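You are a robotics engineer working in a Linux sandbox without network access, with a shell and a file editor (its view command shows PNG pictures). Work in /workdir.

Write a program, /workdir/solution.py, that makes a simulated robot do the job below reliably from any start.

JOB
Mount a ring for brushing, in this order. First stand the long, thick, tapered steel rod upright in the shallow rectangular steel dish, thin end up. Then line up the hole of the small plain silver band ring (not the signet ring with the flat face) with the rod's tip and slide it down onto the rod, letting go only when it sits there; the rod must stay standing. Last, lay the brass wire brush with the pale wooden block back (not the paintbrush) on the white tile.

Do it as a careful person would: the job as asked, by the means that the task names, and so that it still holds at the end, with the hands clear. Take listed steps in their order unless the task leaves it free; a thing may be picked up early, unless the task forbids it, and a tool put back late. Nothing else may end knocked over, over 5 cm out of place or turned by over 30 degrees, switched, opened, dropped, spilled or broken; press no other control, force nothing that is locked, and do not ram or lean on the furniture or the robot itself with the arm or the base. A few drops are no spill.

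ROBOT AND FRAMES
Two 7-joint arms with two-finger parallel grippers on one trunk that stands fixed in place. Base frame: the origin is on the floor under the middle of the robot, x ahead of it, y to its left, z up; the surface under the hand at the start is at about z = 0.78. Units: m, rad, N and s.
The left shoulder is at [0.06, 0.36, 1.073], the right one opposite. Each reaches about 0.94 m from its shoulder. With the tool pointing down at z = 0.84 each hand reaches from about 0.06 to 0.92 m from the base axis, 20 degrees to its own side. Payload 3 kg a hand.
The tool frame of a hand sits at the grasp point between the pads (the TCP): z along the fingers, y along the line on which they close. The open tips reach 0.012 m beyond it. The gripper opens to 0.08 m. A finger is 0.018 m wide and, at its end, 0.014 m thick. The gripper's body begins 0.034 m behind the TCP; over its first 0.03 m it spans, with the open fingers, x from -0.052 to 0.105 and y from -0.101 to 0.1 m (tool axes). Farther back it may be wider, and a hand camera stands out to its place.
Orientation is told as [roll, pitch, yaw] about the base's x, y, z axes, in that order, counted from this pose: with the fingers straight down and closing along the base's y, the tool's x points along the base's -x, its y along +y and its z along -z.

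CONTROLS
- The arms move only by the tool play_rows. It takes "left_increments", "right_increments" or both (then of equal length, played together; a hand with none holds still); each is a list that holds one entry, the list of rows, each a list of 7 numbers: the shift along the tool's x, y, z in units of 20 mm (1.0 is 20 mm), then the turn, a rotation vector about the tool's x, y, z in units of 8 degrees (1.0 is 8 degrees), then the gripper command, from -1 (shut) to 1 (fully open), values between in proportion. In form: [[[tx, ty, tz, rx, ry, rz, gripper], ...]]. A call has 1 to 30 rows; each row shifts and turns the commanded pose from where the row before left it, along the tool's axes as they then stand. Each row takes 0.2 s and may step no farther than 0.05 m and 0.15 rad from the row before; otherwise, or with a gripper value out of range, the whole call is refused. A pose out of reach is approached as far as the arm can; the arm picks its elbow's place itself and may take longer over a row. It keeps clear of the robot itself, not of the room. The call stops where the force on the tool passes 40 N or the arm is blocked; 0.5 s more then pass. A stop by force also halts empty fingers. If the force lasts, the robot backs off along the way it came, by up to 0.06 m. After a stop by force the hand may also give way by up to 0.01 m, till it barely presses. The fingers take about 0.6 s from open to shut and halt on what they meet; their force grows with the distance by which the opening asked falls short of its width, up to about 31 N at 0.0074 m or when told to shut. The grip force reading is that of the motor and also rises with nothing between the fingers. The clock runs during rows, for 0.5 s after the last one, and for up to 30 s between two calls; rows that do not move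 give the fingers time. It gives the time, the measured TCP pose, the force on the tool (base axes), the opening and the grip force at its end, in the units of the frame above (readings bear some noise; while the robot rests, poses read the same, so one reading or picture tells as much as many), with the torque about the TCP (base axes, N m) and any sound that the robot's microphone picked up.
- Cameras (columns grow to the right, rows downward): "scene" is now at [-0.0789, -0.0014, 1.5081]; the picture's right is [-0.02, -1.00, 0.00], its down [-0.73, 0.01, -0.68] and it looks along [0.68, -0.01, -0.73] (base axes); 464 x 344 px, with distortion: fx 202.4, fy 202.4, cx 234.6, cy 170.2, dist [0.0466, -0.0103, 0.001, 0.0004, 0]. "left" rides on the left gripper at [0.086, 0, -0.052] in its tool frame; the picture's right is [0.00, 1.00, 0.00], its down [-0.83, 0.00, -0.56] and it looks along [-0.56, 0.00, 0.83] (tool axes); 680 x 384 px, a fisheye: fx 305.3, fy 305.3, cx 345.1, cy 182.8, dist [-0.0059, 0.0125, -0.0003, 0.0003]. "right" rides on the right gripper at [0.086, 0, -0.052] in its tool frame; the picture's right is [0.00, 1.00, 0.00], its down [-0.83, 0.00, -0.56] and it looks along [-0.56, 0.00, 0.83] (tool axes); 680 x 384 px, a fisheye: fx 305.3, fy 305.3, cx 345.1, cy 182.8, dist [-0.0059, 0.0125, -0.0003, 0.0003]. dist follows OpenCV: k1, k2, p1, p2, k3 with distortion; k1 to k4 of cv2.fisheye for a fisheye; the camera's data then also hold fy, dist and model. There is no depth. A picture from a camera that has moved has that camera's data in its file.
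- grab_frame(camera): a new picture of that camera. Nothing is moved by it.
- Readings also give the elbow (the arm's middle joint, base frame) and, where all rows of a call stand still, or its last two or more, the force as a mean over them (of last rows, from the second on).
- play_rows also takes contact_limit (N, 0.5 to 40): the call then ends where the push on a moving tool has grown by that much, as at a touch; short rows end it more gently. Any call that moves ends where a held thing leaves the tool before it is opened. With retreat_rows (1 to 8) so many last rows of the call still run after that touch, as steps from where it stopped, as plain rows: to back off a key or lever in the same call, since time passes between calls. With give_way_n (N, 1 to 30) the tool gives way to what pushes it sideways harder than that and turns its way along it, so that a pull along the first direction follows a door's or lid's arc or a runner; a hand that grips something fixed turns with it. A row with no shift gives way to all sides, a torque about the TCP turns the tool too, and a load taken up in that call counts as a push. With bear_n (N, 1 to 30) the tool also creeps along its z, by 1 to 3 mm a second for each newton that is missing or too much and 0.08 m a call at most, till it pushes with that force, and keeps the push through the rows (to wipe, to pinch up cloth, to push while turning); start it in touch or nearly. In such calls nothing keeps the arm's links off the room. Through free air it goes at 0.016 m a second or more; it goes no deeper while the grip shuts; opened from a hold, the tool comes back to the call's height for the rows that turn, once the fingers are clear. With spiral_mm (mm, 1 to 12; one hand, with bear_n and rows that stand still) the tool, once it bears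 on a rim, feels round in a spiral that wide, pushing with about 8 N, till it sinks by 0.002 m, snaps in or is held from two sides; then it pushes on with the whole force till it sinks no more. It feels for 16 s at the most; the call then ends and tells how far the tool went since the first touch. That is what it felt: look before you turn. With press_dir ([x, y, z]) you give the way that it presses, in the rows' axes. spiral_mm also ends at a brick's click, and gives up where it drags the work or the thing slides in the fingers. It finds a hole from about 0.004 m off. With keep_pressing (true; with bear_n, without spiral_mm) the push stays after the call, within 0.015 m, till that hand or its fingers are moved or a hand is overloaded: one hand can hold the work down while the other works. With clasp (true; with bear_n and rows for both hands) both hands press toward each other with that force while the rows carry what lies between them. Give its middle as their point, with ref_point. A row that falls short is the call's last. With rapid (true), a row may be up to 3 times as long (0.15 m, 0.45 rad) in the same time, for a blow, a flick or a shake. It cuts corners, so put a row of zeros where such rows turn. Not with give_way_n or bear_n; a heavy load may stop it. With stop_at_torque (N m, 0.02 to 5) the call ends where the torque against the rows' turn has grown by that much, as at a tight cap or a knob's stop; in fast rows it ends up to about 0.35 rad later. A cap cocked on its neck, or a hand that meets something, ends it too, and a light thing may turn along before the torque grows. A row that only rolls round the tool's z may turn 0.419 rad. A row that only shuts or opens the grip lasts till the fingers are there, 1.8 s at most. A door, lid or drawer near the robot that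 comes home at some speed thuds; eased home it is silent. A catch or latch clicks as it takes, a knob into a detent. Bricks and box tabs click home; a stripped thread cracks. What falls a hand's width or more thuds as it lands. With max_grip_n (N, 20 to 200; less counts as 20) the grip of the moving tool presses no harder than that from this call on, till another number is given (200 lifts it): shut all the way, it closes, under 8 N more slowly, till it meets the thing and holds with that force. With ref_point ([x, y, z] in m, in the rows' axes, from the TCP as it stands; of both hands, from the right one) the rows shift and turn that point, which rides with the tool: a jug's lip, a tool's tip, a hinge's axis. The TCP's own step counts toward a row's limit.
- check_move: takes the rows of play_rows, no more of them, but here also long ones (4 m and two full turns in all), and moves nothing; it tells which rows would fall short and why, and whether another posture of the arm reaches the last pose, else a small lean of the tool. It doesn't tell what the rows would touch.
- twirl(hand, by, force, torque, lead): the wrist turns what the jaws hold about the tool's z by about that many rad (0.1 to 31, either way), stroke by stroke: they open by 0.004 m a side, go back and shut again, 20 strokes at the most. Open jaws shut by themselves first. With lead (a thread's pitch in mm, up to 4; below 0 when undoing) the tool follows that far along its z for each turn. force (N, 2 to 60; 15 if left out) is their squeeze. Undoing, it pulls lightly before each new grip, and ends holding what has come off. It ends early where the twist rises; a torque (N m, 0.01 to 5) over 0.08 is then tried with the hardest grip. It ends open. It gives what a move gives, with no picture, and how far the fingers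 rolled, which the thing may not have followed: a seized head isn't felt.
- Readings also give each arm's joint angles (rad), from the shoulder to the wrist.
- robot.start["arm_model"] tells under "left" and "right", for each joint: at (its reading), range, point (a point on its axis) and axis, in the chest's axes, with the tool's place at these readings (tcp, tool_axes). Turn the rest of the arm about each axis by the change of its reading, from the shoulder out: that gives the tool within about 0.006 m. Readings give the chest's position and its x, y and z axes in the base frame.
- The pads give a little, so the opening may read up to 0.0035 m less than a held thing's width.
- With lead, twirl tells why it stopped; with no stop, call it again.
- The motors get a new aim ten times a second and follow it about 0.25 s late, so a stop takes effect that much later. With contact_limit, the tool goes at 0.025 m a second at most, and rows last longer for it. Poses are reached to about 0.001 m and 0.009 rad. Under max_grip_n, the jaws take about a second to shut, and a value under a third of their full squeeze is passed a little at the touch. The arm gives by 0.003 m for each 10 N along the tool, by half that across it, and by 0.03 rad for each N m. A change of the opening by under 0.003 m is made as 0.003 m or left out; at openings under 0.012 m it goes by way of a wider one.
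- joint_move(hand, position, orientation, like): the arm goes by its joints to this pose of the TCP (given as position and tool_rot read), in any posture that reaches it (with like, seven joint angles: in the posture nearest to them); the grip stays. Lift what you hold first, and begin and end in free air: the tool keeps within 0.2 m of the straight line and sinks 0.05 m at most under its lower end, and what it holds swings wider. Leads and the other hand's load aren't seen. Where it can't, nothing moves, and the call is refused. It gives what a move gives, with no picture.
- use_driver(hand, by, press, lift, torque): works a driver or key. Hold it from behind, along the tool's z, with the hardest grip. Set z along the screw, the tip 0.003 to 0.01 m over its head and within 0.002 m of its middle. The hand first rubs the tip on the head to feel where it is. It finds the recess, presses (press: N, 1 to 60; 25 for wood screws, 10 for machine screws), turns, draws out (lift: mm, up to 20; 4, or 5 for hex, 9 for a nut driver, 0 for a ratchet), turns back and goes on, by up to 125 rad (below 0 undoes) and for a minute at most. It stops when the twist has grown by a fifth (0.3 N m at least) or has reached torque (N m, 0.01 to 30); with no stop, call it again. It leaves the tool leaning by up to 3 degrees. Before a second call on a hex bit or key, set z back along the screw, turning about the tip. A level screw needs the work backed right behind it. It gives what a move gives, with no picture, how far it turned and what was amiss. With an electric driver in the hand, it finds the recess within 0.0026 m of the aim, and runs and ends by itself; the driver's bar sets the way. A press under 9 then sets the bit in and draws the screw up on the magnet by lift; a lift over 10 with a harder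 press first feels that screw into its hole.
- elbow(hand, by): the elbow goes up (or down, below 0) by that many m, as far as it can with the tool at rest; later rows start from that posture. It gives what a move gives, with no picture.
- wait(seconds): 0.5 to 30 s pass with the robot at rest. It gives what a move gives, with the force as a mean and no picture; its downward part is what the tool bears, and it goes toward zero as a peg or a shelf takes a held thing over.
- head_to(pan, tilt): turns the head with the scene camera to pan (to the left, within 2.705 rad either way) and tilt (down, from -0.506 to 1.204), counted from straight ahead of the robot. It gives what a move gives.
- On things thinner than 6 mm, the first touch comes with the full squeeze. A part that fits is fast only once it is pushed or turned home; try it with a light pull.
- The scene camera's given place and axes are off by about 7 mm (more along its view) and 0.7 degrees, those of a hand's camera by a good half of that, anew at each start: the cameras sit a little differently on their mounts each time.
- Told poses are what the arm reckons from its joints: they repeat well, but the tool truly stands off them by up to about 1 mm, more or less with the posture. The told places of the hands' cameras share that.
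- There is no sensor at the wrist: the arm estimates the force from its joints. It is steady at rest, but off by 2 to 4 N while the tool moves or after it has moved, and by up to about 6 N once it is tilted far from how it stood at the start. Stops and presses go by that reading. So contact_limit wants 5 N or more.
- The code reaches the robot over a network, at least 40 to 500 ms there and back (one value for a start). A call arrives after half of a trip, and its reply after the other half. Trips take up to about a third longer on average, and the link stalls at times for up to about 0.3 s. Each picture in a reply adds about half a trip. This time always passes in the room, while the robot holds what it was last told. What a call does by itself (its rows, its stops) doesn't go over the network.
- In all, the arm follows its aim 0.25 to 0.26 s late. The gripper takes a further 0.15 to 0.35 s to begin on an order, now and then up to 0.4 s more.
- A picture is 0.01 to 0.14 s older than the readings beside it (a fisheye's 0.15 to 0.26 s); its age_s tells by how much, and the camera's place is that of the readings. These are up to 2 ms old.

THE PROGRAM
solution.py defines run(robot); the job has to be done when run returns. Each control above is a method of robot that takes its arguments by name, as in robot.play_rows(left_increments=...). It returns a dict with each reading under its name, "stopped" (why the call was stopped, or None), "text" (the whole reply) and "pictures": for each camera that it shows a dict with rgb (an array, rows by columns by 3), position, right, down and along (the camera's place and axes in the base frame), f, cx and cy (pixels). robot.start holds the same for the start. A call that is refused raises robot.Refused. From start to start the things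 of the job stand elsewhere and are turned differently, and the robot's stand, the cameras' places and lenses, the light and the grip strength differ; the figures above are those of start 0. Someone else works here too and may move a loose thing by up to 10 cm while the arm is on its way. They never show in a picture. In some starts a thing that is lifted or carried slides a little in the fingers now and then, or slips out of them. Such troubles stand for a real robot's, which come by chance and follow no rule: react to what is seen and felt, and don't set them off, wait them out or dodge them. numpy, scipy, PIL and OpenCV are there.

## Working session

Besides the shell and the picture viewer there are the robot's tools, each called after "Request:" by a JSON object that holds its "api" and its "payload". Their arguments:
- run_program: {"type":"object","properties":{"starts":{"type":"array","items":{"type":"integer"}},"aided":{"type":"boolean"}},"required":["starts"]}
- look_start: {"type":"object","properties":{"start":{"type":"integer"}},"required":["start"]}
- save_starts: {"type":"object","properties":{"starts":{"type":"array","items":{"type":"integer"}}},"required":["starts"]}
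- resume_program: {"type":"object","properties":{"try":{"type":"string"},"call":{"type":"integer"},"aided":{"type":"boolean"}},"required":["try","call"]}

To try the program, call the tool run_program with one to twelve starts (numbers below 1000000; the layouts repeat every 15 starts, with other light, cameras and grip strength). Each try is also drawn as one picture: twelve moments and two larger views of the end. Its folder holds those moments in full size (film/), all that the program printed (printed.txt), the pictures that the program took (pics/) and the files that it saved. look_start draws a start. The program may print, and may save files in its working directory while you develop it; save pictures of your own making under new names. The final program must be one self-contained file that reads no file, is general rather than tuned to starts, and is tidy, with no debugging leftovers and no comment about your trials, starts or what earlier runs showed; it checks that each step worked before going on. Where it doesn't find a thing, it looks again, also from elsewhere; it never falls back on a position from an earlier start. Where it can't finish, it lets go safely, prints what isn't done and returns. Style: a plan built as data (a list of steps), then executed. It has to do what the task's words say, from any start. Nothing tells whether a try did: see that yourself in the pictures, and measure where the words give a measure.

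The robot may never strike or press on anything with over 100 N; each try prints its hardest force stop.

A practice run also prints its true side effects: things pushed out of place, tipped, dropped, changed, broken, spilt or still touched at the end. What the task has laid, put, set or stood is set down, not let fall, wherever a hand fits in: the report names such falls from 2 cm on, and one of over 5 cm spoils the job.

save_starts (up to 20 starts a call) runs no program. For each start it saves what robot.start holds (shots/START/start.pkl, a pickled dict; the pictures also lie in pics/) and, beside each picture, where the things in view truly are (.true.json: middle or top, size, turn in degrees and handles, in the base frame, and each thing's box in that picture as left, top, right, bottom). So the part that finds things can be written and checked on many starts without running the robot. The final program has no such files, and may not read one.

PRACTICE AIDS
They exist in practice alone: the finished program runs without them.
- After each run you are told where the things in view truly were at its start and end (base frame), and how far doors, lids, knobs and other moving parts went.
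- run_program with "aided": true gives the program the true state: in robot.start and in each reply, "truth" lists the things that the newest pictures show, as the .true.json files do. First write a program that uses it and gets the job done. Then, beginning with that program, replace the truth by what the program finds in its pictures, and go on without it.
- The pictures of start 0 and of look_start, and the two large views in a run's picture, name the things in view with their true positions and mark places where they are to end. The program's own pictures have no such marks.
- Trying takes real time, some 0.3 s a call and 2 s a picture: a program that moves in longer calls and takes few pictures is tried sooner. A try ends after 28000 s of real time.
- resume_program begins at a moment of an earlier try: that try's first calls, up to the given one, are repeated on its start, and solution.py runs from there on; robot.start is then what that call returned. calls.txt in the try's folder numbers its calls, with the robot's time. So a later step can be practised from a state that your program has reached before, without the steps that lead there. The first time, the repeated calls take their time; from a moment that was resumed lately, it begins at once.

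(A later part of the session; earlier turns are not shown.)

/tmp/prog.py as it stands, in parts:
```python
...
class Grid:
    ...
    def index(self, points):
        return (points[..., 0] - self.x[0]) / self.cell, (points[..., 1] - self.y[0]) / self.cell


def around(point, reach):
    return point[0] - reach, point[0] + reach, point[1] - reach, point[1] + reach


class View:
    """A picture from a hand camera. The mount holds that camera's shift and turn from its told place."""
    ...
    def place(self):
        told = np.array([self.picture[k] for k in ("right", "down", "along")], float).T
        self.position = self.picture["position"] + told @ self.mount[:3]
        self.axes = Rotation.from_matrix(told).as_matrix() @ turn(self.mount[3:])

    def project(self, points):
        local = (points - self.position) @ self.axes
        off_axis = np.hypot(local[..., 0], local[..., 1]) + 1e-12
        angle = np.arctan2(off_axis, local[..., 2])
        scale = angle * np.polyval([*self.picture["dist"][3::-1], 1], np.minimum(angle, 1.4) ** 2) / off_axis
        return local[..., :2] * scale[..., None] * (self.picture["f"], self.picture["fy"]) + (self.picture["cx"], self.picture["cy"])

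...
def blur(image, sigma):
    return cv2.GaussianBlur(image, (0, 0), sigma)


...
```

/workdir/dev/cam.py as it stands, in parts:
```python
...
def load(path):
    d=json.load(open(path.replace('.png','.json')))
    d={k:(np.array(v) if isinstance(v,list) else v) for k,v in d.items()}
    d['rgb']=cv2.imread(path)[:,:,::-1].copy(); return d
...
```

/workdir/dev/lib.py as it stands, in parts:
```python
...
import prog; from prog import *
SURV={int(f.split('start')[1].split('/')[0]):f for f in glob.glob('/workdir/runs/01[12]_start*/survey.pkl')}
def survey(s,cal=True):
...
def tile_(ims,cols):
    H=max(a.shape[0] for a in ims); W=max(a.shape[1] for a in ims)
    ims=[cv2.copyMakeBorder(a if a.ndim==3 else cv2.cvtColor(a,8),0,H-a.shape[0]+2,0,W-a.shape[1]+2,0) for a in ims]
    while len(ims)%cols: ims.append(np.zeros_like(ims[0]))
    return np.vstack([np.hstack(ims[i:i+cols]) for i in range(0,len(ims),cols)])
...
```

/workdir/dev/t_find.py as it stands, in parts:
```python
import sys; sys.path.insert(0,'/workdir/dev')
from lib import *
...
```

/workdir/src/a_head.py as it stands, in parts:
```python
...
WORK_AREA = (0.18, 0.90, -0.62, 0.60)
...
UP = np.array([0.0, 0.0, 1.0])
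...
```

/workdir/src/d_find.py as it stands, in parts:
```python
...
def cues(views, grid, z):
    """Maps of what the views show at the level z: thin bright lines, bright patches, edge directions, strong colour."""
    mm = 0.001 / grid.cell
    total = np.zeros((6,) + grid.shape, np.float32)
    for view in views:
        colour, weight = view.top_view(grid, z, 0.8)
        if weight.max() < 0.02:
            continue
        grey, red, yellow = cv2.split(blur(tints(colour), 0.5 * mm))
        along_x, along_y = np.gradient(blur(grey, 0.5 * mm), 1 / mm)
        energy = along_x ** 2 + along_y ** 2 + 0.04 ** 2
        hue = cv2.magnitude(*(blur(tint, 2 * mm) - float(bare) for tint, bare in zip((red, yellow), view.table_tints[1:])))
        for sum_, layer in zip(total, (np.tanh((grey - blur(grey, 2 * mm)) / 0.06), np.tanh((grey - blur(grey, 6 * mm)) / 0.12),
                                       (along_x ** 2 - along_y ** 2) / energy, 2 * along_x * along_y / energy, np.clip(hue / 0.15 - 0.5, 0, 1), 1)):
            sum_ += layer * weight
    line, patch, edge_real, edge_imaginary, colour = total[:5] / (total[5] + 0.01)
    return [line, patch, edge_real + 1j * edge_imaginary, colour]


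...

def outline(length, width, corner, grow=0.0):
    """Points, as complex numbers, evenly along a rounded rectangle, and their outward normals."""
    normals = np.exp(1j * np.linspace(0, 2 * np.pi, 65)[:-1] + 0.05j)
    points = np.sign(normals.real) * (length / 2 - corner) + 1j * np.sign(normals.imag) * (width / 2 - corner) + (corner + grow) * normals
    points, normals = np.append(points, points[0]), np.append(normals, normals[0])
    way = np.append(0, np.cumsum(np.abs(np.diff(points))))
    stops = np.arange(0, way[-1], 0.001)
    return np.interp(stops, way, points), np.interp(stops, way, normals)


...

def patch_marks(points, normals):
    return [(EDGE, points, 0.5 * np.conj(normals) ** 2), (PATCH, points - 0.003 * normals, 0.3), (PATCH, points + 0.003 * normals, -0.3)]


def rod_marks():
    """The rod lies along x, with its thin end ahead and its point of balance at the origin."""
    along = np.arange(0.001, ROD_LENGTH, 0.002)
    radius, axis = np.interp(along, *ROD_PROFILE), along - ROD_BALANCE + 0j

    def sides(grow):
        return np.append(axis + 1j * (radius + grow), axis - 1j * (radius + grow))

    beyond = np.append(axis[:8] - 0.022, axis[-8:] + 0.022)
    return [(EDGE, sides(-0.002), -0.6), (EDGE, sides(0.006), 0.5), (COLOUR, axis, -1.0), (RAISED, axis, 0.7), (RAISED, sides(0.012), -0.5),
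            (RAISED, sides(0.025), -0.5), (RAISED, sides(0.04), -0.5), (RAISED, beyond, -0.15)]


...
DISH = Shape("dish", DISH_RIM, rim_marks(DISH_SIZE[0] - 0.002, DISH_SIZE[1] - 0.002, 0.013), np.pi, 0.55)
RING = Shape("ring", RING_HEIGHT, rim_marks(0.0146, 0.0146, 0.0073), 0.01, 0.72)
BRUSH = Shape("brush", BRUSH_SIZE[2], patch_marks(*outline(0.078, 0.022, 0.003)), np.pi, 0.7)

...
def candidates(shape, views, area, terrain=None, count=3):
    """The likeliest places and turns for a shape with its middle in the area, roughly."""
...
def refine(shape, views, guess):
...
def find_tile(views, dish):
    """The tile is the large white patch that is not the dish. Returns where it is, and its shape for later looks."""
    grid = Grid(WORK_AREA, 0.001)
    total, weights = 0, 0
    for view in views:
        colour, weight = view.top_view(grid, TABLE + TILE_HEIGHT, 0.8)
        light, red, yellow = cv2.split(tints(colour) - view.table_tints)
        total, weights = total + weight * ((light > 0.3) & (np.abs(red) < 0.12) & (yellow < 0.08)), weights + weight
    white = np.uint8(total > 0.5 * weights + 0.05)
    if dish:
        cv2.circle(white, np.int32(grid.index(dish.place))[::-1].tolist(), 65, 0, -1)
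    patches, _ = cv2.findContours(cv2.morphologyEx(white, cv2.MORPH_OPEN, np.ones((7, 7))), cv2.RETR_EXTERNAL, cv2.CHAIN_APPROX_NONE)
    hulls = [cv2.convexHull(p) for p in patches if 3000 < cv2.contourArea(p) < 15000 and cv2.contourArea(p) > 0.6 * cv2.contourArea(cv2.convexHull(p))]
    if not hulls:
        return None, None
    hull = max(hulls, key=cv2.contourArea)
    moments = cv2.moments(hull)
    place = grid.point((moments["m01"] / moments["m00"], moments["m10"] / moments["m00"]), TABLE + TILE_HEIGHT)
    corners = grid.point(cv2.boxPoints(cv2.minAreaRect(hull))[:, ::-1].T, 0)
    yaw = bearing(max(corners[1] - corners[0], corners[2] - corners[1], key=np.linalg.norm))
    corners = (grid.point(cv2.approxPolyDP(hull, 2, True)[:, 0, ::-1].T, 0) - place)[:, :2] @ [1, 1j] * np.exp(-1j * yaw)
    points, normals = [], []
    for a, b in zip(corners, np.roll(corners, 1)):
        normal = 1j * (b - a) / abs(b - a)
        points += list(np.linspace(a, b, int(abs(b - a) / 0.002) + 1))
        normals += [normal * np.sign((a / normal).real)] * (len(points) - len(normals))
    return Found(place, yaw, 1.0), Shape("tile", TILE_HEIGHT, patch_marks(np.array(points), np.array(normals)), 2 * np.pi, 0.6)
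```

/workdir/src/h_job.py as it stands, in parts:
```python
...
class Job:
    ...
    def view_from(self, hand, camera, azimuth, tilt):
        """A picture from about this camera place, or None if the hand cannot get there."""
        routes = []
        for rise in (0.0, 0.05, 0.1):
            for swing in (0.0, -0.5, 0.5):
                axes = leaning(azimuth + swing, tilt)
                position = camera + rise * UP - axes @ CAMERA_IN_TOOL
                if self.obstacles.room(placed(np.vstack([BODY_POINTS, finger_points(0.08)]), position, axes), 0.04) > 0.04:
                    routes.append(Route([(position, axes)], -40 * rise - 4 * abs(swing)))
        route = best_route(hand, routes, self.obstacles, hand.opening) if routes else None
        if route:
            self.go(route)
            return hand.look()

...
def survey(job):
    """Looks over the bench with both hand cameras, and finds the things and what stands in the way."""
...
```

```bash
cd /workdir; for s in 16 0 4; do echo == $s; cut -c1-220 runs/014_start$s/log.txt | tail -n +9; done
```

```text
== 16
   choose Route(right m0.41 d0.2 az87 q[ 0.53  0.68  0.14  1.53  0.1   0.81 -0.95])
  look 18 call 95 take_rod [0.636  0.0927 0.9153] w 0.0801 {'rod': ([0.635, 0.089, 0.79], 2, 87.0)}
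  look 19 call 99 take_rod [0.6356 0.0937 0.8297] w 0.05 {'rod': ([0.635, 0.089, 0.79], 2, 87.0)}
   fit_lying_rod  -> Found([0.6353 0.096  0.7898] yaw267.2 s0.62) 0.5s
  look 20 call 105 take_rod [0.6348 0.0953 0.8149] w 0.0197 {'rod': ([0.635, 0.09, 0.809], 2, 87.0)}
  look 21 call 108 take_rod [0.6352 0.0943 0.8947] w 0.0197 {'rod': ([0.635, 0.089, 0.889], 2, 87.0)}
  look 22 call 114 stand_rod [ 0.661  -0.1597  0.9699] w 0.0197 {'rod': ([0.667, -0.165, 0.971], 55, 140.0)}
   locate dish -> Found([ 0.6482 -0.2923  0.798 ] yaw134.9 s1.22) 0.2s
  look 23 call 117 stand_rod [ 0.644  -0.2887  0.9403] w 0.0197 {'rod': ([0.648, -0.293, 0.946], 90, 175.0)}
   fit_held_rod  -> (Held([0.2103 0.7949 7.3296] [ 0.9845 -0.0016 -0.1755]), 0.684) 0.3s
  STOP call 119 play_rows stopped in row 10 (right hand): the force on the tool changed by as much as was asked; the [([0.643, -0.287, 0.8885], [-2.5, -3.3, -8.7], 0.0197)]
  look 24 call 121 stand_rod [ 0.6431 -0.2871  0.8887] w 0.0197 {'rod': ([0.648, -0.291, 0.894], 89, 138.0)}
   fit_held_rod  -> (Held([0.0706 0.5989 6.4828] [ 0.9865 -0.0045 -0.1638]), 0.764) 0.2s
  look 25 call 125 stand_rod [ 0.6425 -0.2871  0.8883] w 0.0699 {'rod': ([0.647, -0.29, 0.894], 90, 10.0)}
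  look 26 call 128 stand_rod [ 0.5735 -0.229   0.8884] w 0.0699 {'rod': ([0.647, -0.29, 0.894], 90, 10.0)}
  look 27 call 131 stand_rod [ 0.5503 -0.2102  0.9883] w 0.0699 {'rod': ([0.647, -0.29, 0.894], 90, 10.0)}
   fit_standing_rod  -> ([ 0.6462 -0.2901  1.0029], 0.829) 0.3s
   locate dish -> Found([ 0.6471 -0.2917  0.798 ] yaw135.0 s1.12) 0.3s
   choose Route(right m0.84 d0.78 az-80 q[ 1.28  0.58 -0.11  1.77 -0.34  1.48 -0.43])
  look 28 call 138 take_ring [0.3248 0.0911 0.8465] w 0.0298 {'ring': ([0.324, 0.091, 0.786], 0, -77.0)}
   locate ring -> Found([0.324  0.0908 0.792 ] yaw36.6 s1.35) 0.0s
  look 29 call 141 take_ring [0.3236 0.0912 0.8167] w 0.0298 {'ring': ([0.324, 0.091, 0.786], 0, -77.0)}
   locate ring -> Found([0.3241 0.0903 0.792 ] yaw44.3 s1.32) 0.0s
  look 30 call 145 take_ring [0.3243 0.09   0.7968] w 0.0298 {'ring': ([0.324, 0.091, 0.786], 0, -77.0)}
  look 31 call 148 take_ring [0.3243 0.09   0.7967] w 0.0156 {'ring': ([0.324, 0.091, 0.786], 0, -77.0)}
  look 32 call 151 take_ring [0.3244 0.0901 0.8465] w 0.0156 {'ring': ([0.324, 0.091, 0.836], 0, -77.0)}
  look 33 call 157 mount_ring [ 0.6968 -0.2298  1.0482] w 0.0156 {'ring': ([0.697, -0.229, 1.038], 0, -77.0)}
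  look 34 call 160 mount_ring [ 0.6325 -0.2111  1.0486] w 0.0156 {'ring': ([0.632, -0.21, 1.038], 0, -77.0)}
  look 35 call 163 mount_ring [ 0.5783 -0.2511  1.0484] w 0.0156 {'ring': ([0.578, -0.25, 1.038], 0, -77.0)}
  look 36 call 166 mount_ring [ 0.6073 -0.2716  1.0487] w 0.0156 {'ring': ([0.607, -0.271, 1.039], 0, -77.0)}
  look 37 call 169 mount_ring [ 0.6757 -0.2591  1.0485] w 0.0156 {'ring': ([0.675, -0.258, 1.038], 0, -77.0)}
   fit_standing_rod  -> ([ 0.6467 -0.2894  1.0043], 0.674) 0.6s
   fit_held_ring  -> (Held([-8.0094  0.2369  6.4297] [ 0.7047 -0.0035 -0.7095]), 0.946) 0.2s
  look 38 call 173 mount_ring [ 0.6466 -0.2898  1.0255] w 0.0156 {'ring': ([0.647, -0.289, 1.015], 0, -77.0)}
  look 39 call 176 mount_ring [ 0.6476 -0.2908  1.0255] w 0.0156 {'ring': ([0.647, -0.29, 1.015], 0, -77.0)}
  STOP call 177 play_rows stopped in row 21 (right hand): the force on the tool changed by as much as was asked; the [([0.6475, -0.2907, 0.9891], [-3.2, -1.0, -1.8], 0.0156)]
  look 40 call 179 mount_ring [ 0.6475 -0.2906  0.9891] w 0.0156 {'ring': ([0.647, -0.29, 0.979], 0, -77.0)}
  look 41 call 183 mount_ring [ 0.6368 -0.2309  0.9895] w 0.0445 {'ring': ([0.646, -0.29, 0.979], 0, -77.0)}
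  look 42 call 186 mount_ring [ 0.6335 -0.2119  1.0491] w 0.0445 {'ring': ([0.646, -0.29, 0.979], 0, -77.0)}
   choose Route(left m-0.44 d3.14 az-165 q[ 1.23  0.39  0.04  1.98 -0.02  0.77  1.55])
  look 43 call 197 take_brush [ 0.2423 -0.2235  0.9097] w 0.05 {'brush': ([0.241, -0.224, 0.798], 0, -165.0)}
  look 44 call 200 take_brush [ 0.2422 -0.2233  0.84  ] w 0.05 {'brush': ([0.241, -0.224, 0.798], 0, -165.0)}
   locate brush -> None 0.0s
Could not lay the brush on the tile: the brush is not to be seen
   locate dish -> Found([ 0.6481 -0.2921  0.798 ] yaw134.8 s1.13) 2.6s
   fit_standing_rod  -> ([ 0.6466 -0.2894  1.0043], 0.735) 2.5s
   locate brush -> Found([ 0.2422 -0.2234  0.816 ] yaw15.5 s1.00) 1.8s
   locate tile -> Found([0.2988 0.1473 0.786 ] yaw4.7 s1.03) 3.0s
   choose Route(left m-0.30 d0.0 az16 q[ 1.08  0.4   0.2   1.98 -0.11  0.78 -1.53])
  look 63 call 297 take_brush [ 0.2418 -0.2235  0.91  ] w 0.05 {'brush': ([0.241, -0.224, 0.798], 0, -165.0)}
  look 64 call 300 take_brush [ 0.242  -0.2235  0.8399] w 0.05 {'brush': ([0.241, -0.224, 0.798], 0, -165.0)}
   locate brush -> Found([ 0.2449 -0.2229  0.816 ] yaw14.7 s0.89) 0.0s
  look 65 call 306 take_brush [ 0.245 -0.223  0.86 ] w 0.0223 {'brush': ([0.241, -0.224, 0.848], 0, -166.0)}
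  look 66 call 313 lay_brush [0.2986 0.1474 0.8856] w 0.0223 {'brush': ([0.302, 0.148, 0.874], 0, 4.0)}
   locate tile -> Found([0.2997 0.1477 0.786 ] yaw4.8 s0.80) 0.2s
  look 67 call 316 lay_brush [0.2986 0.1476 0.8283] w 0.0223 {'brush': ([0.302, 0.148, 0.816], 0, 4.0)}
  STOP call 317 play_rows stopped in row 8 (left hand): the force on the tool changed by as much as was asked; the c [([0.2984, 0.1475, 0.8166], [1.7, 0.2, 1.3], 0.0223)]
  look 68 call 321 lay_brush [0.2975 0.1479 0.9367] w 0.0602 {'brush': ([0.302, 0.148, 0.805], 0, 4.0)}
   locate brush -> Found([0.3066 0.1488 0.816 ] yaw4.0 s0.62) 0.1s
END clock 457.5
== 0
   choose Route(left m0.56 d0.2 az-118 q[ 0.4   0.56  0.01  1.68  0.24  0.93 -1.8 ])
  look 18 call 92 take_rod [0.6669 0.0664 0.9146] w 0.08 {'rod': ([0.669, 0.069, 0.789], 9, -118.0)}
  look 19 call 96 take_rod [0.6666 0.066  0.8303] w 0.05 {'rod': ([0.669, 0.069, 0.789], 9, -118.0)}
   fit_lying_rod  -> Found([0.6661 0.0625 0.7898] yaw61.8 s0.54) 0.4s
  look 20 call 102 take_rod [0.6663 0.0633 0.8146] w 0.0199 {'rod': ([0.669, 0.069, 0.809], 9, -118.0)}
  look 21 call 105 take_rod [0.6664 0.0633 0.8943] w 0.0199 {'rod': ([0.669, 0.069, 0.889], 9, -118.0)}
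  look 22 call 112 stand_rod [ 0.5889 -0.2664  0.9694] w 0.0199 {'rod': ([0.596, -0.267, 0.972], 55, -180.0)}
   locate dish -> Found([ 0.6644 -0.1575  0.798 ] yaw144.3 s1.17) 0.2s
  look 23 call 115 stand_rod [ 0.6596 -0.157   0.9399] w 0.0199 {'rod': ([0.664, -0.157, 0.946], 90, -164.0)}
   fit_held_rod  -> (Held([0.0855 0.9273 5.1681] [ 0.9892 -0.0006 -0.1469]), 0.730) 0.3s
  STOP call 117 play_rows stopped in row 11 (left hand): the force on the tool changed by as much as was asked; the  [([0.6597, -0.1564, 0.8877], [1.4, -0.8, -2.3], 0.0199)]
  look 24 call 119 stand_rod [ 0.6596 -0.1565  0.8878] w 0.0199 {'rod': ([0.665, -0.156, 0.894], 90, -16.0)}
   fit_held_rod  -> (Held([0.1081 0.7751 5.304 ] [ 0.9889  0.001  -0.1487]), 0.771) 0.2s
  look 25 call 123 stand_rod [ 0.6597 -0.1565  0.8879] w 0.0698 {'rod': ([0.665, -0.156, 0.894], 90, 133.0)}
  look 26 call 126 stand_rod [ 0.5703 -0.1561  0.888 ] w 0.0698 {'rod': ([0.665, -0.156, 0.894], 90, 133.0)}
  look 27 call 129 stand_rod [ 0.5399 -0.1566  0.988 ] w 0.0698 {'rod': ([0.665, -0.156, 0.894], 90, 133.0)}
   fit_standing_rod  -> ([ 0.6674 -0.157   1.0031], 0.807) 0.3s
   locate dish -> Found([ 0.6647 -0.1575  0.798 ] yaw144.7 s1.11) 0.3s
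   choose Route(right m0.75 d0.6 az0 q[ 1.15  0.45 -0.11  2.05 -1.01  0.57 -1.23])
  look 28 call 142 take_ring [0.4013 0.1656 0.8469] w 0.0301 {'ring': ([0.401, 0.166, 0.786], 0, 73.0)}
   locate ring -> Found([0.4013 0.1659 0.792 ] yaw18.7 s1.15) 0.0s
  look 29 call 145 take_ring [0.4006 0.1658 0.8169] w 0.0301 {'ring': ([0.401, 0.166, 0.786], 0, 73.0)}
   locate ring -> Found([0.4007 0.1659 0.792 ] yaw67.9 s1.07) 0.0s
  look 30 call 149 take_ring [0.4004 0.1658 0.7966] w 0.0301 {'ring': ([0.401, 0.166, 0.786], 0, 73.0)}
  look 31 call 152 take_ring [0.4004 0.1658 0.7966] w 0.0155 {'ring': ([0.401, 0.166, 0.786], 0, 73.0)}
  look 32 call 155 take_ring [0.4002 0.1658 0.8468] w 0.0155 {'ring': ([0.401, 0.166, 0.836], 0, 73.0)}
  look 33 call 160 mount_ring [ 0.6405 -0.0832  1.0489] w 0.0155 {'ring': ([0.641, -0.084, 1.038], 0, 53.0)}
  look 34 call 163 mount_ring [ 0.5922 -0.1297  1.0487] w 0.0155 {'ring': ([0.593, -0.13, 1.038], 0, 53.0)}
  look 35 call 166 mount_ring [ 0.5994 -0.1962  1.0485] w 0.0155 {'ring': ([0.6, -0.197, 1.038], 0, 53.0)}
  look 36 call 169 mount_ring [ 0.6316 -0.1818  1.0484] w 0.0155 {'ring': ([0.632, -0.182, 1.038], 0, 53.0)}
  look 37 call 172 mount_ring [ 0.6551 -0.115   1.0484] w 0.0155 {'ring': ([0.655, -0.115, 1.038], 0, 53.0)}
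   fit_standing_rod  -> ([ 0.664  -0.1562  1.0042], 0.718) 0.6s
   fit_held_ring  -> (Held([-6.0899  0.2582  8.2958] [ 0.5622  0.     -0.827 ]), 0.890) 0.2s
  look 38 call 176 mount_ring [ 0.6644 -0.1562  1.0257] w 0.0155 {'ring': ([0.665, -0.156, 1.015], 0, 53.0)}
  look 39 call 179 mount_ring [ 0.6644 -0.1562  1.0257] w 0.0155 {'ring': ([0.665, -0.156, 1.015], 0, 53.0)}
  STOP call 180 play_rows stopped in row 22 (right hand): the force on the tool changed by as much as was asked; the [([0.6643, -0.156, 0.9894], [-2.1, -0.3, 1.2], 0.0155)]
  look 40 call 182 mount_ring [ 0.6644 -0.156   0.9894] w 0.0155 {'ring': ([0.665, -0.156, 0.979], 0, 53.0)}
  look 41 call 186 mount_ring [ 0.6077 -0.1356  0.9889] w 0.0445 {'ring': ([0.665, -0.157, 0.979], 0, 53.0)}
  look 42 call 189 mount_ring [ 0.5885 -0.1285  1.0488] w 0.0445 {'ring': ([0.665, -0.157, 0.979], 0, 53.0)}
   choose Route(left m-0.48 d3.14 az-165 q[ 1.23  0.39  0.04  1.98 -0.02  0.77  1.55])
Could not lay the brush on the tile: the hand fell short of its aim
   locate dish -> Found([ 0.6638 -0.157   0.798 ] yaw144.2 s1.09) 2.2s
   fit_standing_rod  -> ([ 0.6643 -0.1562  1.0035], 0.769) 2.3s
   locate brush -> Found([ 0.2416 -0.223   0.816 ] yaw15.3 s0.99) 1.8s
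   locate tile -> Found([0.2984 0.1465 0.786 ] yaw4.4 s1.03) 2.6s
   choose Route(left m-0.30 d0.0 az15 q[ 1.07  0.39  0.21  1.98 -0.11  0.78 -1.53])
  look 61 call 297 take_brush [ 0.2416 -0.2228  0.9103] w 0.0499 {'brush': ([0.241, -0.224, 0.798], 0, -165.0)}
  look 62 call 300 take_brush [ 0.2414 -0.2232  0.84  ] w 0.0499 {'brush': ([0.241, -0.224, 0.798], 0, -165.0)}
   locate brush -> Found([ 0.243  -0.2242  0.816 ] yaw14.6 s0.88) 0.0s
  look 63 call 306 take_brush [ 0.2427 -0.224   0.8593] w 0.0221 {'brush': ([0.24, -0.225, 0.848], 0, -165.0)}
  look 64 call 313 lay_brush [0.2984 0.1466 0.8854] w 0.0221 {'brush': ([0.3, 0.147, 0.874], 0, 5.0)}
   locate tile -> Found([0.2994 0.1471 0.786 ] yaw4.5 s0.80) 0.2s
  look 65 call 316 lay_brush [0.2978 0.1468 0.828 ] w 0.0221 {'brush': ([0.3, 0.147, 0.816], 0, 5.0)}
  STOP call 317 play_rows stopped in row 8 (left hand): the force on the tool changed by as much as was asked; the c [([0.2978, 0.1471, 0.8163], [0.1, 0.5, 1.2], 0.0221)]
  look 66 call 321 lay_brush [0.2979 0.1466 0.9364] w 0.0601 {'brush': ([0.3, 0.147, 0.805], 0, 5.0)}
   locate brush -> Found([0.3025 0.148  0.816 ] yaw2.9 s0.54) 0.1s
END clock 456.6
== 4
   choose Route(right m0.30 d0.2 az152 q[ 0.49  0.81  0.06  1.23  0.14  1.2  -2.17])
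Could not stand the rod in the dish: there is no clear way for the arm
   locate dish -> Found([ 0.6569 -0.3704  0.798 ] yaw51.2 s1.11) 1.8s
   fit_lying_rod  -> Found([0.6749 0.0359 0.7898] yaw331.7 s0.60) 1.6s
   fit_lying_rod  -> Found([ 0.4959 -0.4713  0.7898] yaw180.6 s0.38) 1.5s
   find_lying_rod  -> Found([0.6749 0.0359 0.7898] yaw331.7 s0.60) 6.4s
   locate ring -> Found([0.2138 0.0927 0.792 ] yaw-23.5 s1.02) 1.3s
   locate brush -> Found([ 0.2415 -0.224   0.816 ] yaw15.5 s0.99) 1.5s
   locate tile -> Found([0.2989 0.1454 0.786 ] yaw4.0 s1.03) 2.2s
   choose Route(right m0.30 d0.2 az152 q[ 0.49  0.81  0.06  1.23  0.14  1.2  -2.17])
Could not stand the rod in the dish: there is no clear way for the arm
   locate dish -> Found([ 0.657  -0.3704  0.798 ] yaw51.2 s1.11) 1.8s
   fit_lying_rod  -> Found([0.6748 0.0359 0.7898] yaw331.7 s0.61) 1.7s
   fit_lying_rod  -> Found([ 0.491  -0.4713  0.7898] yaw180.6 s0.38) 1.6s
   find_lying_rod  -> Found([0.6748 0.0359 0.7898] yaw331.7 s0.61) 6.5s
   locate ring -> Found([0.2137 0.0927 0.792 ] yaw-20.3 s1.03) 1.1s
   locate brush -> Found([ 0.2414 -0.2239  0.816 ] yaw15.5 s0.99) 1.6s
   locate tile -> Found([0.2988 0.1456 0.786 ] yaw3.9 s1.02) 2.4s
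   choose Route(right m0.30 d0.2 az152 q[ 0.49  0.81  0.06  1.23  0.14  1.2  -2.17])
Could not stand the rod in the dish: there is no clear way for the arm
END clock 401.9
```

```bash
cd /workdir; sed -n '188,200p' runs/014_start0/calls.txt; cat > dev/rl.py <<'E'
import sys; sys.path.insert(0,'/workdir/dev')
from lib import *
import os
np.set_printoptions(precision=4,suppress=True,linewidth=200)
class Run:
    def __init__(s,d):
        s.d=d if d.startswith('/') else '/workdir/runs/'+d
        s.L=pickle.load(open(s.d+'/log.pkl','rb')); s.looks=s.L['looks']; s.calls=s.L['calls']
        s.files={}
        for f in glob.glob(s.d+'/pics/*_left.json')+glob.glob(s.d+'/pics/*_right.json'):
            s.files.setdefault(tuple(np.round(json.load(open(f))['position'],4)),[]).append(f[:-4]+'png')
    def file(s,n):
        key=tuple(np.round(s.looks[n]['pic']['position'],4))
        fs=sorted(s.files[key],key=lambda f:int(os.path.basename(f).split('_')[0]))
        k=sum(tuple(np.round(l['pic']['position'],4))==key for l in s.looks[:n])
        return fs[min(k,len(fs)-1)]
    def bgr(s,n): return cv2.imread(s.file(n))
    def view(s,n):
        l=s.looks[n]; p=dict(l['pic']); p['rgb']=s.bgr(n)[:,:,::-1]
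        return View(p,l['mount'],l['tool'],l['width'])
    def by(s,who): return [i for i,l in enumerate(s.looks) if l['who']==who]
if __name__=='__main__':
    out,cols,scale=sys.argv[1],int(sys.argv[2]),float(sys.argv[3]); ims=[]
    for a in sys.argv[4:]:
        d,ns=a.split(':'); r=Run(d)
        for n in ns.split(','):
            im=cv2.resize(r.bgr(int(n)),None,fx=scale,fy=scale,interpolation=cv2.INTER_AREA); cv2.putText(im,n,(3,14),0,0.5,(0,255,255),1); ims.append(im)
    cv2.imwrite(out,tile_(ims,cols))
E
python3 dev/rl.py /tmp/a.png 2 0.9 014_start16:43,44,63,64,66,68
```

```text
188 261.3 s wait
189 261.5 s grab_frame
190 263.6 s play_rows
191 265.4 s joint_move
192 267.3 s joint_move
193 269.2 s joint_move
194 270.1 s play_rows
195 272.1 s joint_move
196 274.0 s joint_move
197 275.9 s joint_move
198 277.4 s play_rows
199 279.0 s play_rows
200 281.0 s joint_move
```

View /tmp/a.png

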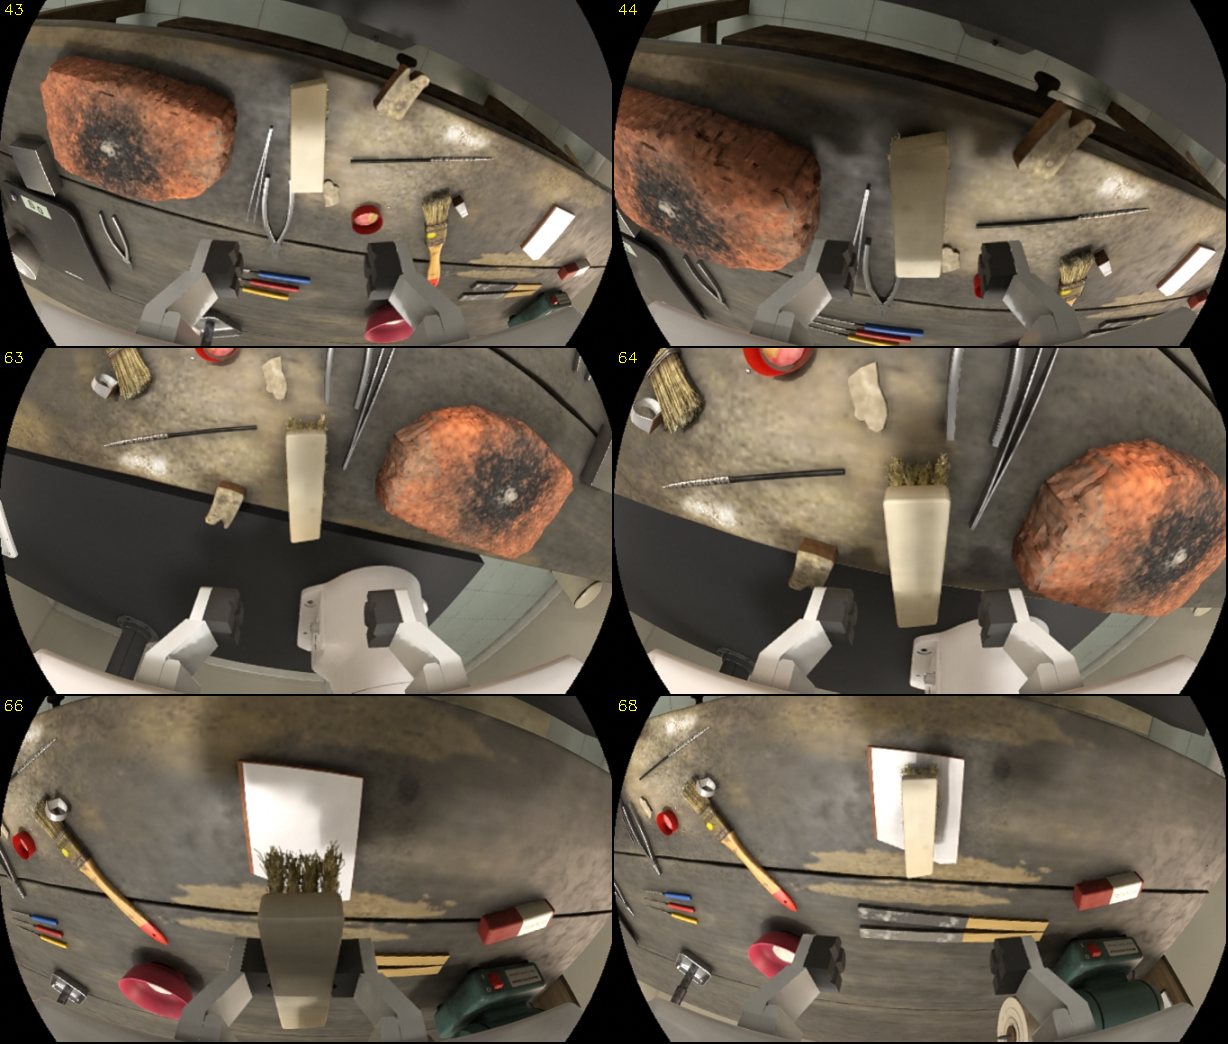

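```bash
cd /workdir; python3 dev/rl.py /tmp/a.png 3 0.7 014_start16:22,23,24,26,27,29,30,33,35,38,40,41,42 014_start0:38,42
```

```text
(no output)
```

View /tmp/a.png

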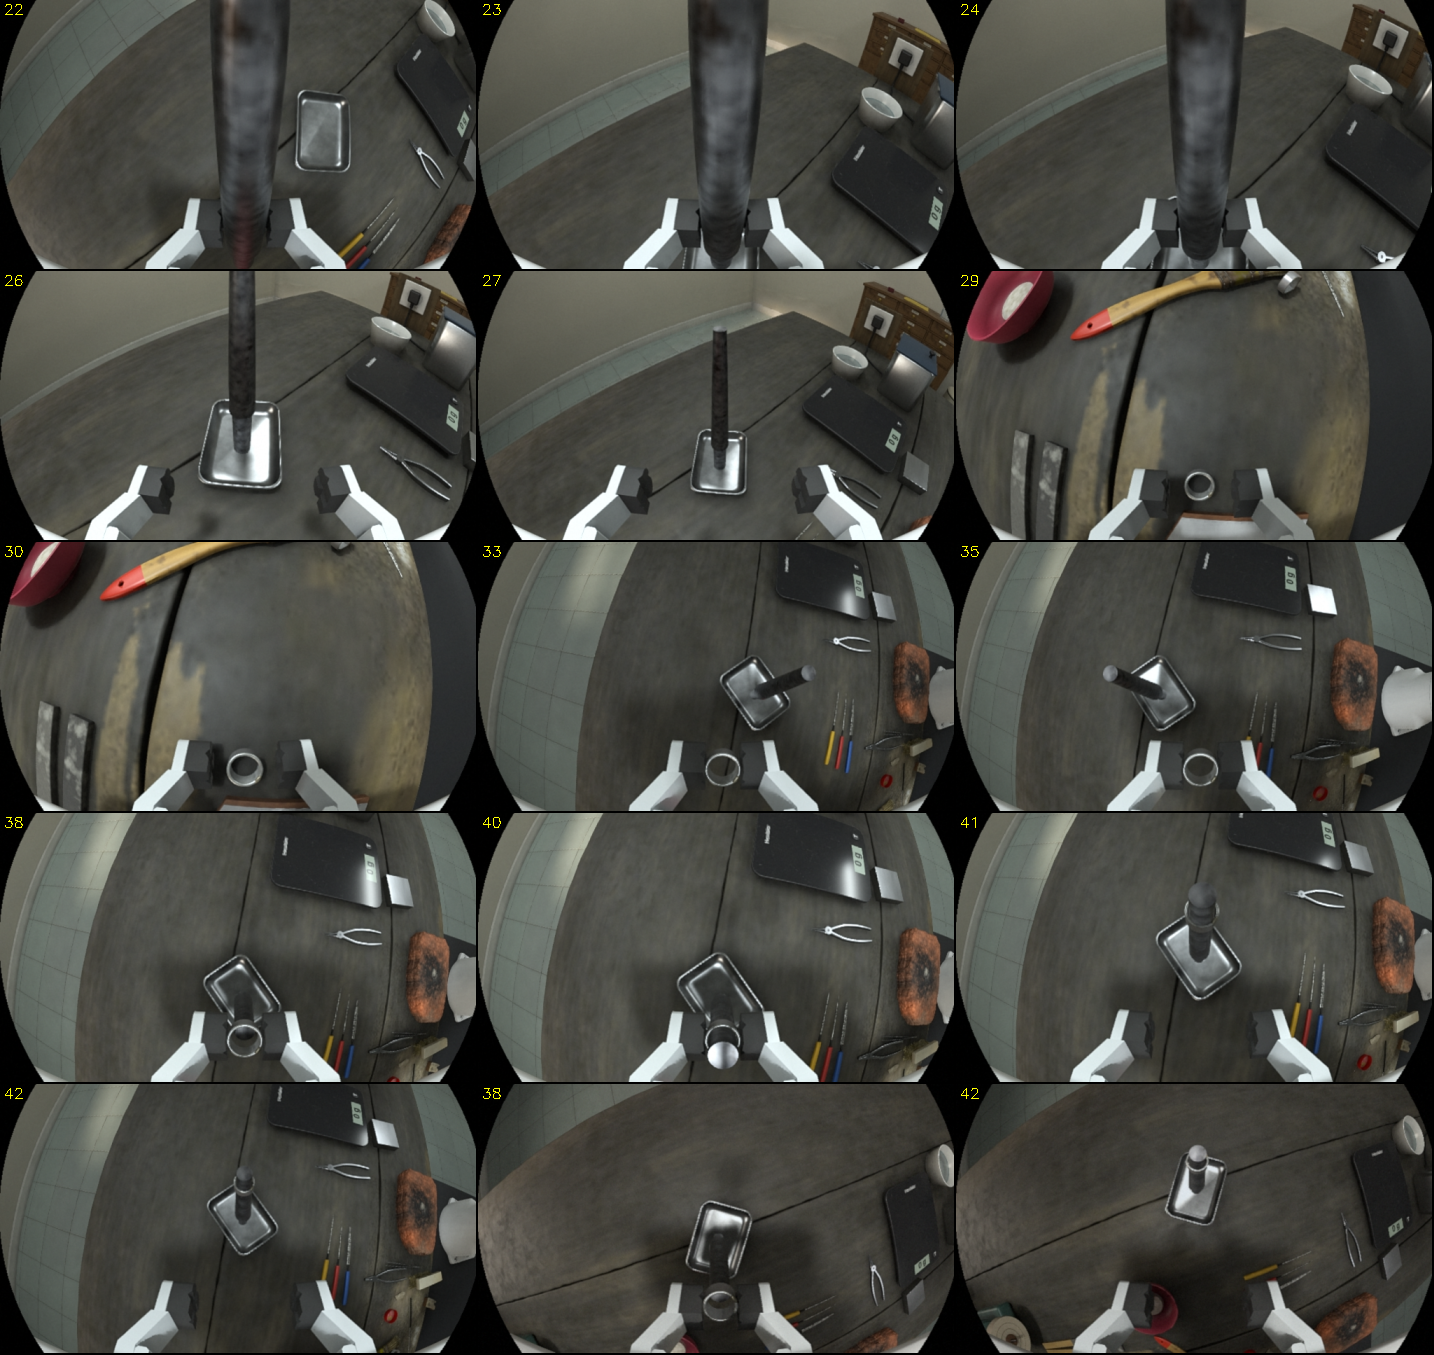

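```bash
cd /workdir; cat > /tmp/z.py <<'E'
import sys; sys.path.insert(0,'/workdir/dev')
from rl import *
ims=[]
for d in ('014_start16','014_start0'):
    r=Run(d)
    for n in (31,33,35,38,40):
        v=r.view(n); c=v.project(v.tool[0]-0.01*UP).astype(int); im=r.bgr(n)
        im=cv2.copyMakeBorder(im,50,50,50,50,0)[c[1]+5:c[1]+95,c[0]+5:c[0]+95]
        ims.append(cv2.resize(cv2.convertScaleAbs(im,alpha=1.5),None,fx=3,fy=3,interpolation=cv2.INTER_CUBIC))
    t=np.array(r.looks[40]['truth']['ring']['centre'])
    for n in (33,35,36,41,42):
        v=r.view(n); c=v.project(t+(0.015*UP if n<40 else 0)).astype(int); im=r.bgr(n)
        im=cv2.copyMakeBorder(im,50,50,50,50,0)[c[1]+5:c[1]+95,c[0]+5:c[0]+95]
        ims.append(cv2.resize(cv2.convertScaleAbs(im,alpha=1.5),None,fx=3,fy=3,interpolation=cv2.INTER_CUBIC))
cv2.imwrite('/tmp/a.png',tile_(ims,5))
E
python3 /tmp/z.py
```

```text
(no output)
```

View /tmp/a.png

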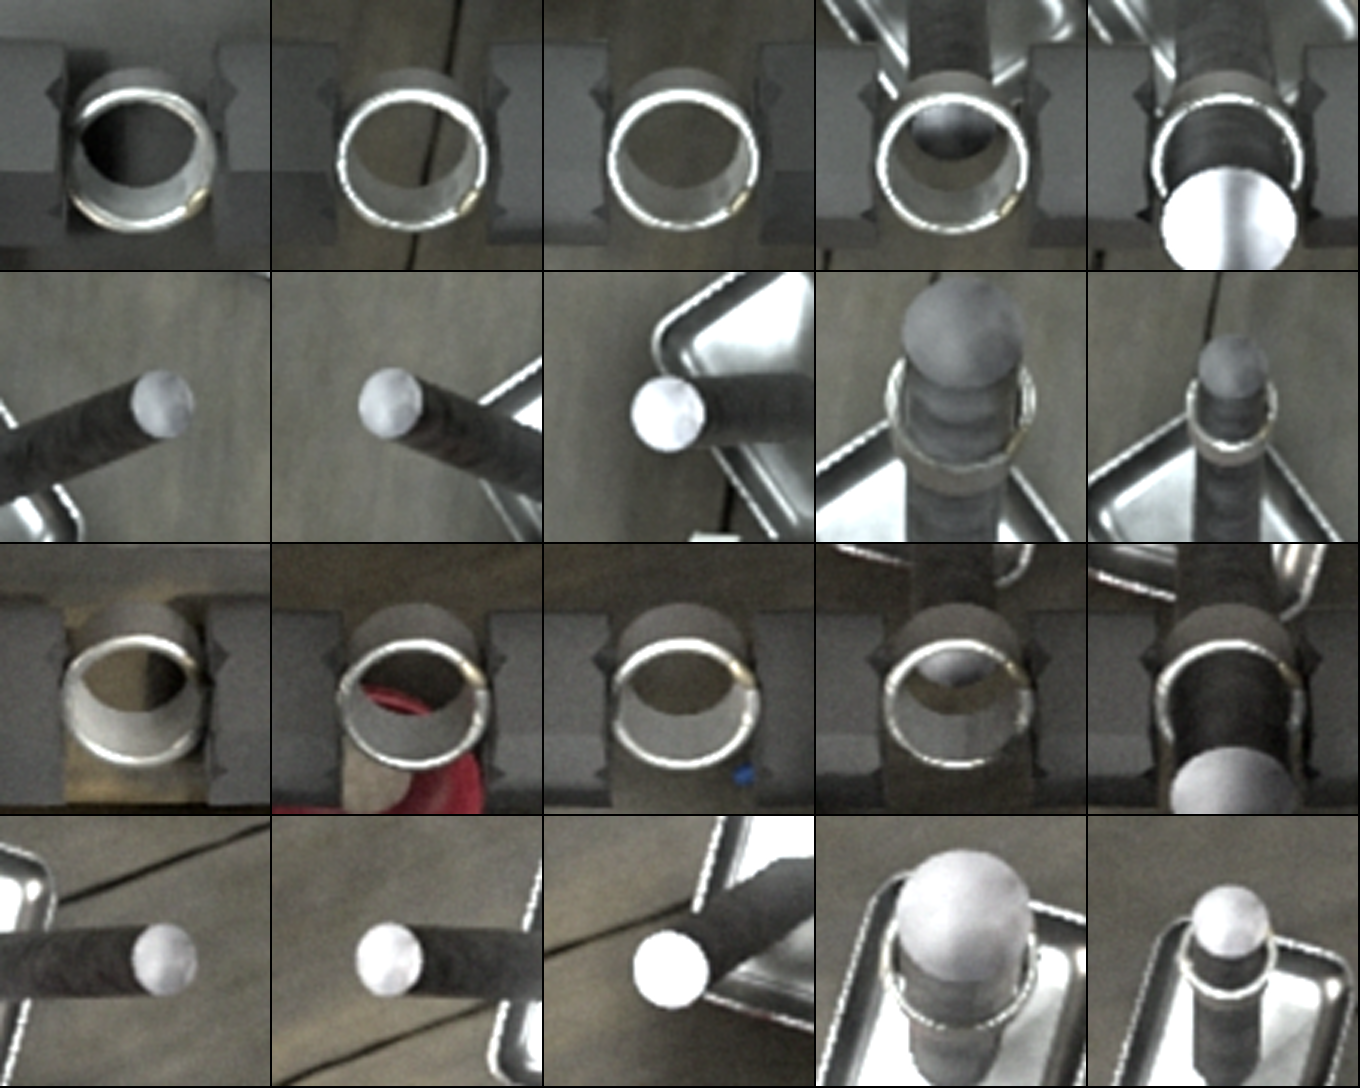

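```bash
cd /workdir; python3 - <<'E'
s=open('src/d_find.py').read()
s=s.replace('''"""Maps of what the views show at the level z: thin bright lines, bright patches, edge directions, strong colour."""''','''"""Maps of what the views show at the level z: thin bright lines, bright patches, yellow patches, strong colour, edge directions."""''')
s=s.replace("total = np.zeros((6,) + grid.shape, np.float32)","total = np.zeros((7,) + grid.shape, np.float32)")
old=s[s.index("        for sum_, layer in zip(total"):s.index("def outline(")]
new='''        total += weight * np.array([
            np.tanh((grey - blur(grey, 2 * mm)) / 0.06), np.tanh((grey - blur(grey, 6 * mm)) / 0.12), np.tanh((yellow - blur(yellow, 6 * mm)) / 0.04),
            np.clip(hue / 0.15 - 0.5, 0, 1), (along_x ** 2 - along_y ** 2) / energy, 2 * along_x * along_y / energy, np.ones_like(grey)])
    maps = total[:6] / (total[6] + 0.002)
    return [*maps[:4], maps[4] + 1j * maps[5]]


LINE, BRIGHT, YELLOW, COLOUR, EDGE, RAISED = range(6)


'''
s=s.replace(old,new)
old=s[s.index("def patch_marks"):s.index("def rod_marks")]
new='''def patch_marks(points, normals, contrasts):
    steps = [(cue, points - way * 0.003 * normals, way * weight) for cue, weight in contrasts.items() for way in (1, -1)]
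    return [(EDGE, points, 0.5 * np.conj(normals) ** 2)] + steps


'''
s=s.replace(old,new)
s=s.replace("patch_marks(*outline(0.078, 0.022, 0.003))","patch_marks(*outline(0.078, 0.022, 0.003), {BRIGHT: 0.18, YELLOW: 0.18})")
s=s.replace("patch_marks(np.array(points), np.array(normals))","patch_marks(np.array(points), np.array(normals), {BRIGHT: 0.3})")
open('src/d_find.py','w').write(s)
E
cat > /tmp/t.py <<'E'
import sys; sys.path.insert(0,'/workdir/dev')
from rl import *
def top(shape,views,area,n=3):
    fs=sorted((refine(shape,views,g) for g in candidates(shape,views,area)),key=lambda f:-f.score)
    return ' | '.join('%s %.0f s%.2f'%(f.place[:2],np.degrees(f.yaw),f.score) for f in fs[:n])
for d,ns in (('014_start16',(43,44,63,64,68)),('014_start0',(61,62,66))):
    r=Run(d)
    for n in ns:
        t=r.looks[n]['truth']['brush']; print(d,n,t['centre'],top(BRUSH,[r.view(n)],around(t['centre'],0.04),2))
for s in sorted(SURV):
    views,tr,m=survey(s)
    print(s,top(BRUSH,views,WORK_AREA,2),'||',top(RING,views,WORK_AREA,2),'||',top(DISH,views,WORK_AREA,2))
E
python3 /tmp/t.py
```

```text
014_start16 43 [0.241, -0.224, 0.798] [ 0.242  -0.2233] 14 s0.70 | [ 0.2047 -0.2607] 90 s0.46
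014_start16 44 [0.241, -0.224, 0.798] [ 0.2418 -0.2229] 14 s0.46 | [ 0.1977 -0.2631] 87 s0.32
014_start16 63 [0.241, -0.224, 0.798] [ 0.2422 -0.2237] 15 s0.86 | [ 0.2367 -0.2694] 90 s0.41
014_start16 64 [0.241, -0.224, 0.798] [ 0.2425 -0.2235] 15 s0.87 | [ 0.2694 -0.1874] 105 s0.30
014_start16 68 [0.302, 0.148, 0.805] [0.3385 0.101 ] 92 s0.61 | [0.3062 0.1488] 4 s0.53
014_start0 61 [0.241, -0.224, 0.798] [ 0.241  -0.2246] 14 s0.86 | [ 0.2356 -0.2687] 89 s0.40
014_start0 62 [0.241, -0.224, 0.798] [ 0.2409 -0.2246] 15 s0.87 | [ 0.268  -0.1883] 105 s0.30
014_start0 66 [0.3, 0.147, 0.805] [0.3374 0.0999] 91 s0.62 | [0.3026 0.1479] 4 s0.52
15 [ 0.2416 -0.2244] 15 s0.63 | [ 0.439  -0.5424] 89 s0.56 || [0.4025 0.1643] 10 s1.14 | [ 0.439  -0.5733] 26 s0.57 || [ 0.6641 -0.1589] 144 s1.21 | [ 0.3594 -0.5559] 98 s0.32
16 [ 0.2417 -0.2236] 15 s0.70 | [ 0.4403 -0.5415] 90 s0.53 || [0.3249 0.0912] 6 s1.16 | [ 0.4404 -0.5727] -35 s0.59 || [ 0.6482 -0.2923] 135 s1.14 | [ 0.2419 -0.5066] 90 s0.33
17 [ 0.2398 -0.2116] 11 s0.65 | [ 0.4407 -0.5433] 90 s0.53 || [0.4726 0.0646] 47 s1.25 | [ 0.4411 -0.5735] 30 s0.57 || [ 0.6047 -0.1845] 58 s1.20 | [ 0.243  -0.4481] 90 s0.39
18 [ 0.3849 -0.1636] 124 s0.70 | [ 0.4389 -0.5403] 89 s0.54 || [0.2711 0.25  ] 34 s1.15 | [ 0.2064 -0.1664] -13 s0.44 || [ 0.6216 -0.2715] 27 s1.14 | [ 0.5876 -0.2018] 27 s0.32
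19 [ 0.2423 -0.2227] 15 s0.69 | [ 0.4406 -0.5417] 89 s0.56 || [0.2139 0.0943] -35 s1.03 | [ 0.4406 -0.572 ] -10 s0.58 || [ 0.6583 -0.3696] 51 s1.22 | [ 0.2428 -0.4346] 90 s0.36
20 [ 0.2416 -0.2237] 15 s0.61 | [ 0.4387 -0.5413] 90 s0.53 || [0.4783 0.1736] -32 s1.15 | [ 0.439  -0.5732] 20 s0.57 || [ 0.6113 -0.3164] 112 s1.18 | [ 0.5373 -0.3397] 112 s0.32
21 [ 0.4106 -0.3069] 96 s0.73 | [ 0.4398 -0.5434] 90 s0.52 || [0.4901 0.1016] -44 s1.26 | [ 0.4401 -0.5736] 44 s0.57 || [ 0.5642 -0.3162] 100 s1.28 | [ 0.3775 -0.5558] 90 s0.35
22 [ 0.2412 -0.2234] 15 s0.71 | [ 0.4395 -0.5422] 90 s0.55 || [ 0.39  -0.132] 22 s1.25 | [ 0.4395 -0.5724] 9 s0.55 || [ 0.6115 -0.1918] 117 s1.19 | [ 0.343  -0.5422] 8 s0.32
23 [ 0.2512 -0.2202] 5 s0.67 | [ 0.4392 -0.5408] 90 s0.53 || [0.2288 0.2189] -19 s1.07 | [ 0.4393 -0.5714] 33 s0.55 || [ 0.6533 -0.3071] 41 s1.22 | [ 0.7015 -0.3675] 41 s0.33
24 [ 0.2418 -0.223 ] 15 s0.68 | [ 0.44   -0.5412] 90 s0.52 || [ 0.3658 -0.1588] 31 s1.19 | [ 0.4405 -0.5722] -12 s0.56 || [ 0.6441 -0.2823] 73 s1.21 | [ 0.3438 -0.5417] 7 s0.33
25 [ 0.3959 -0.3013] 91 s0.72 | [ 0.4387 -0.541 ] 90 s0.51 || [0.4947 0.0878] 12 s1.12 | [ 0.4385 -0.5716] -74 s0.53 || [ 0.5968 -0.2354] 69 s1.14 | [ 0.2411 -0.4336] 90 s0.36
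26 [ 0.3884 -0.3528] 132 s0.72 | [ 0.4388 -0.5428] 90 s0.55 || [0.3285 0.2321] -37 s1.23 | [ 0.4385 -0.5733] 26 s0.53 || [ 0.6212 -0.174 ] 77 s1.20 | [ 0.5041 -0.4383] 0 s0.32
29 [ 0.2418 -0.2244] 15 s0.68 | [ 0.4393 -0.5423] 90 s0.56 || [0.2587 0.2721] -20 s1.06 | [ 0.4399 -0.5737] 27 s0.56 || [ 0.559  -0.2671] 85 s1.26 | [ 0.6357 -0.277 ] 86 s0.36
```

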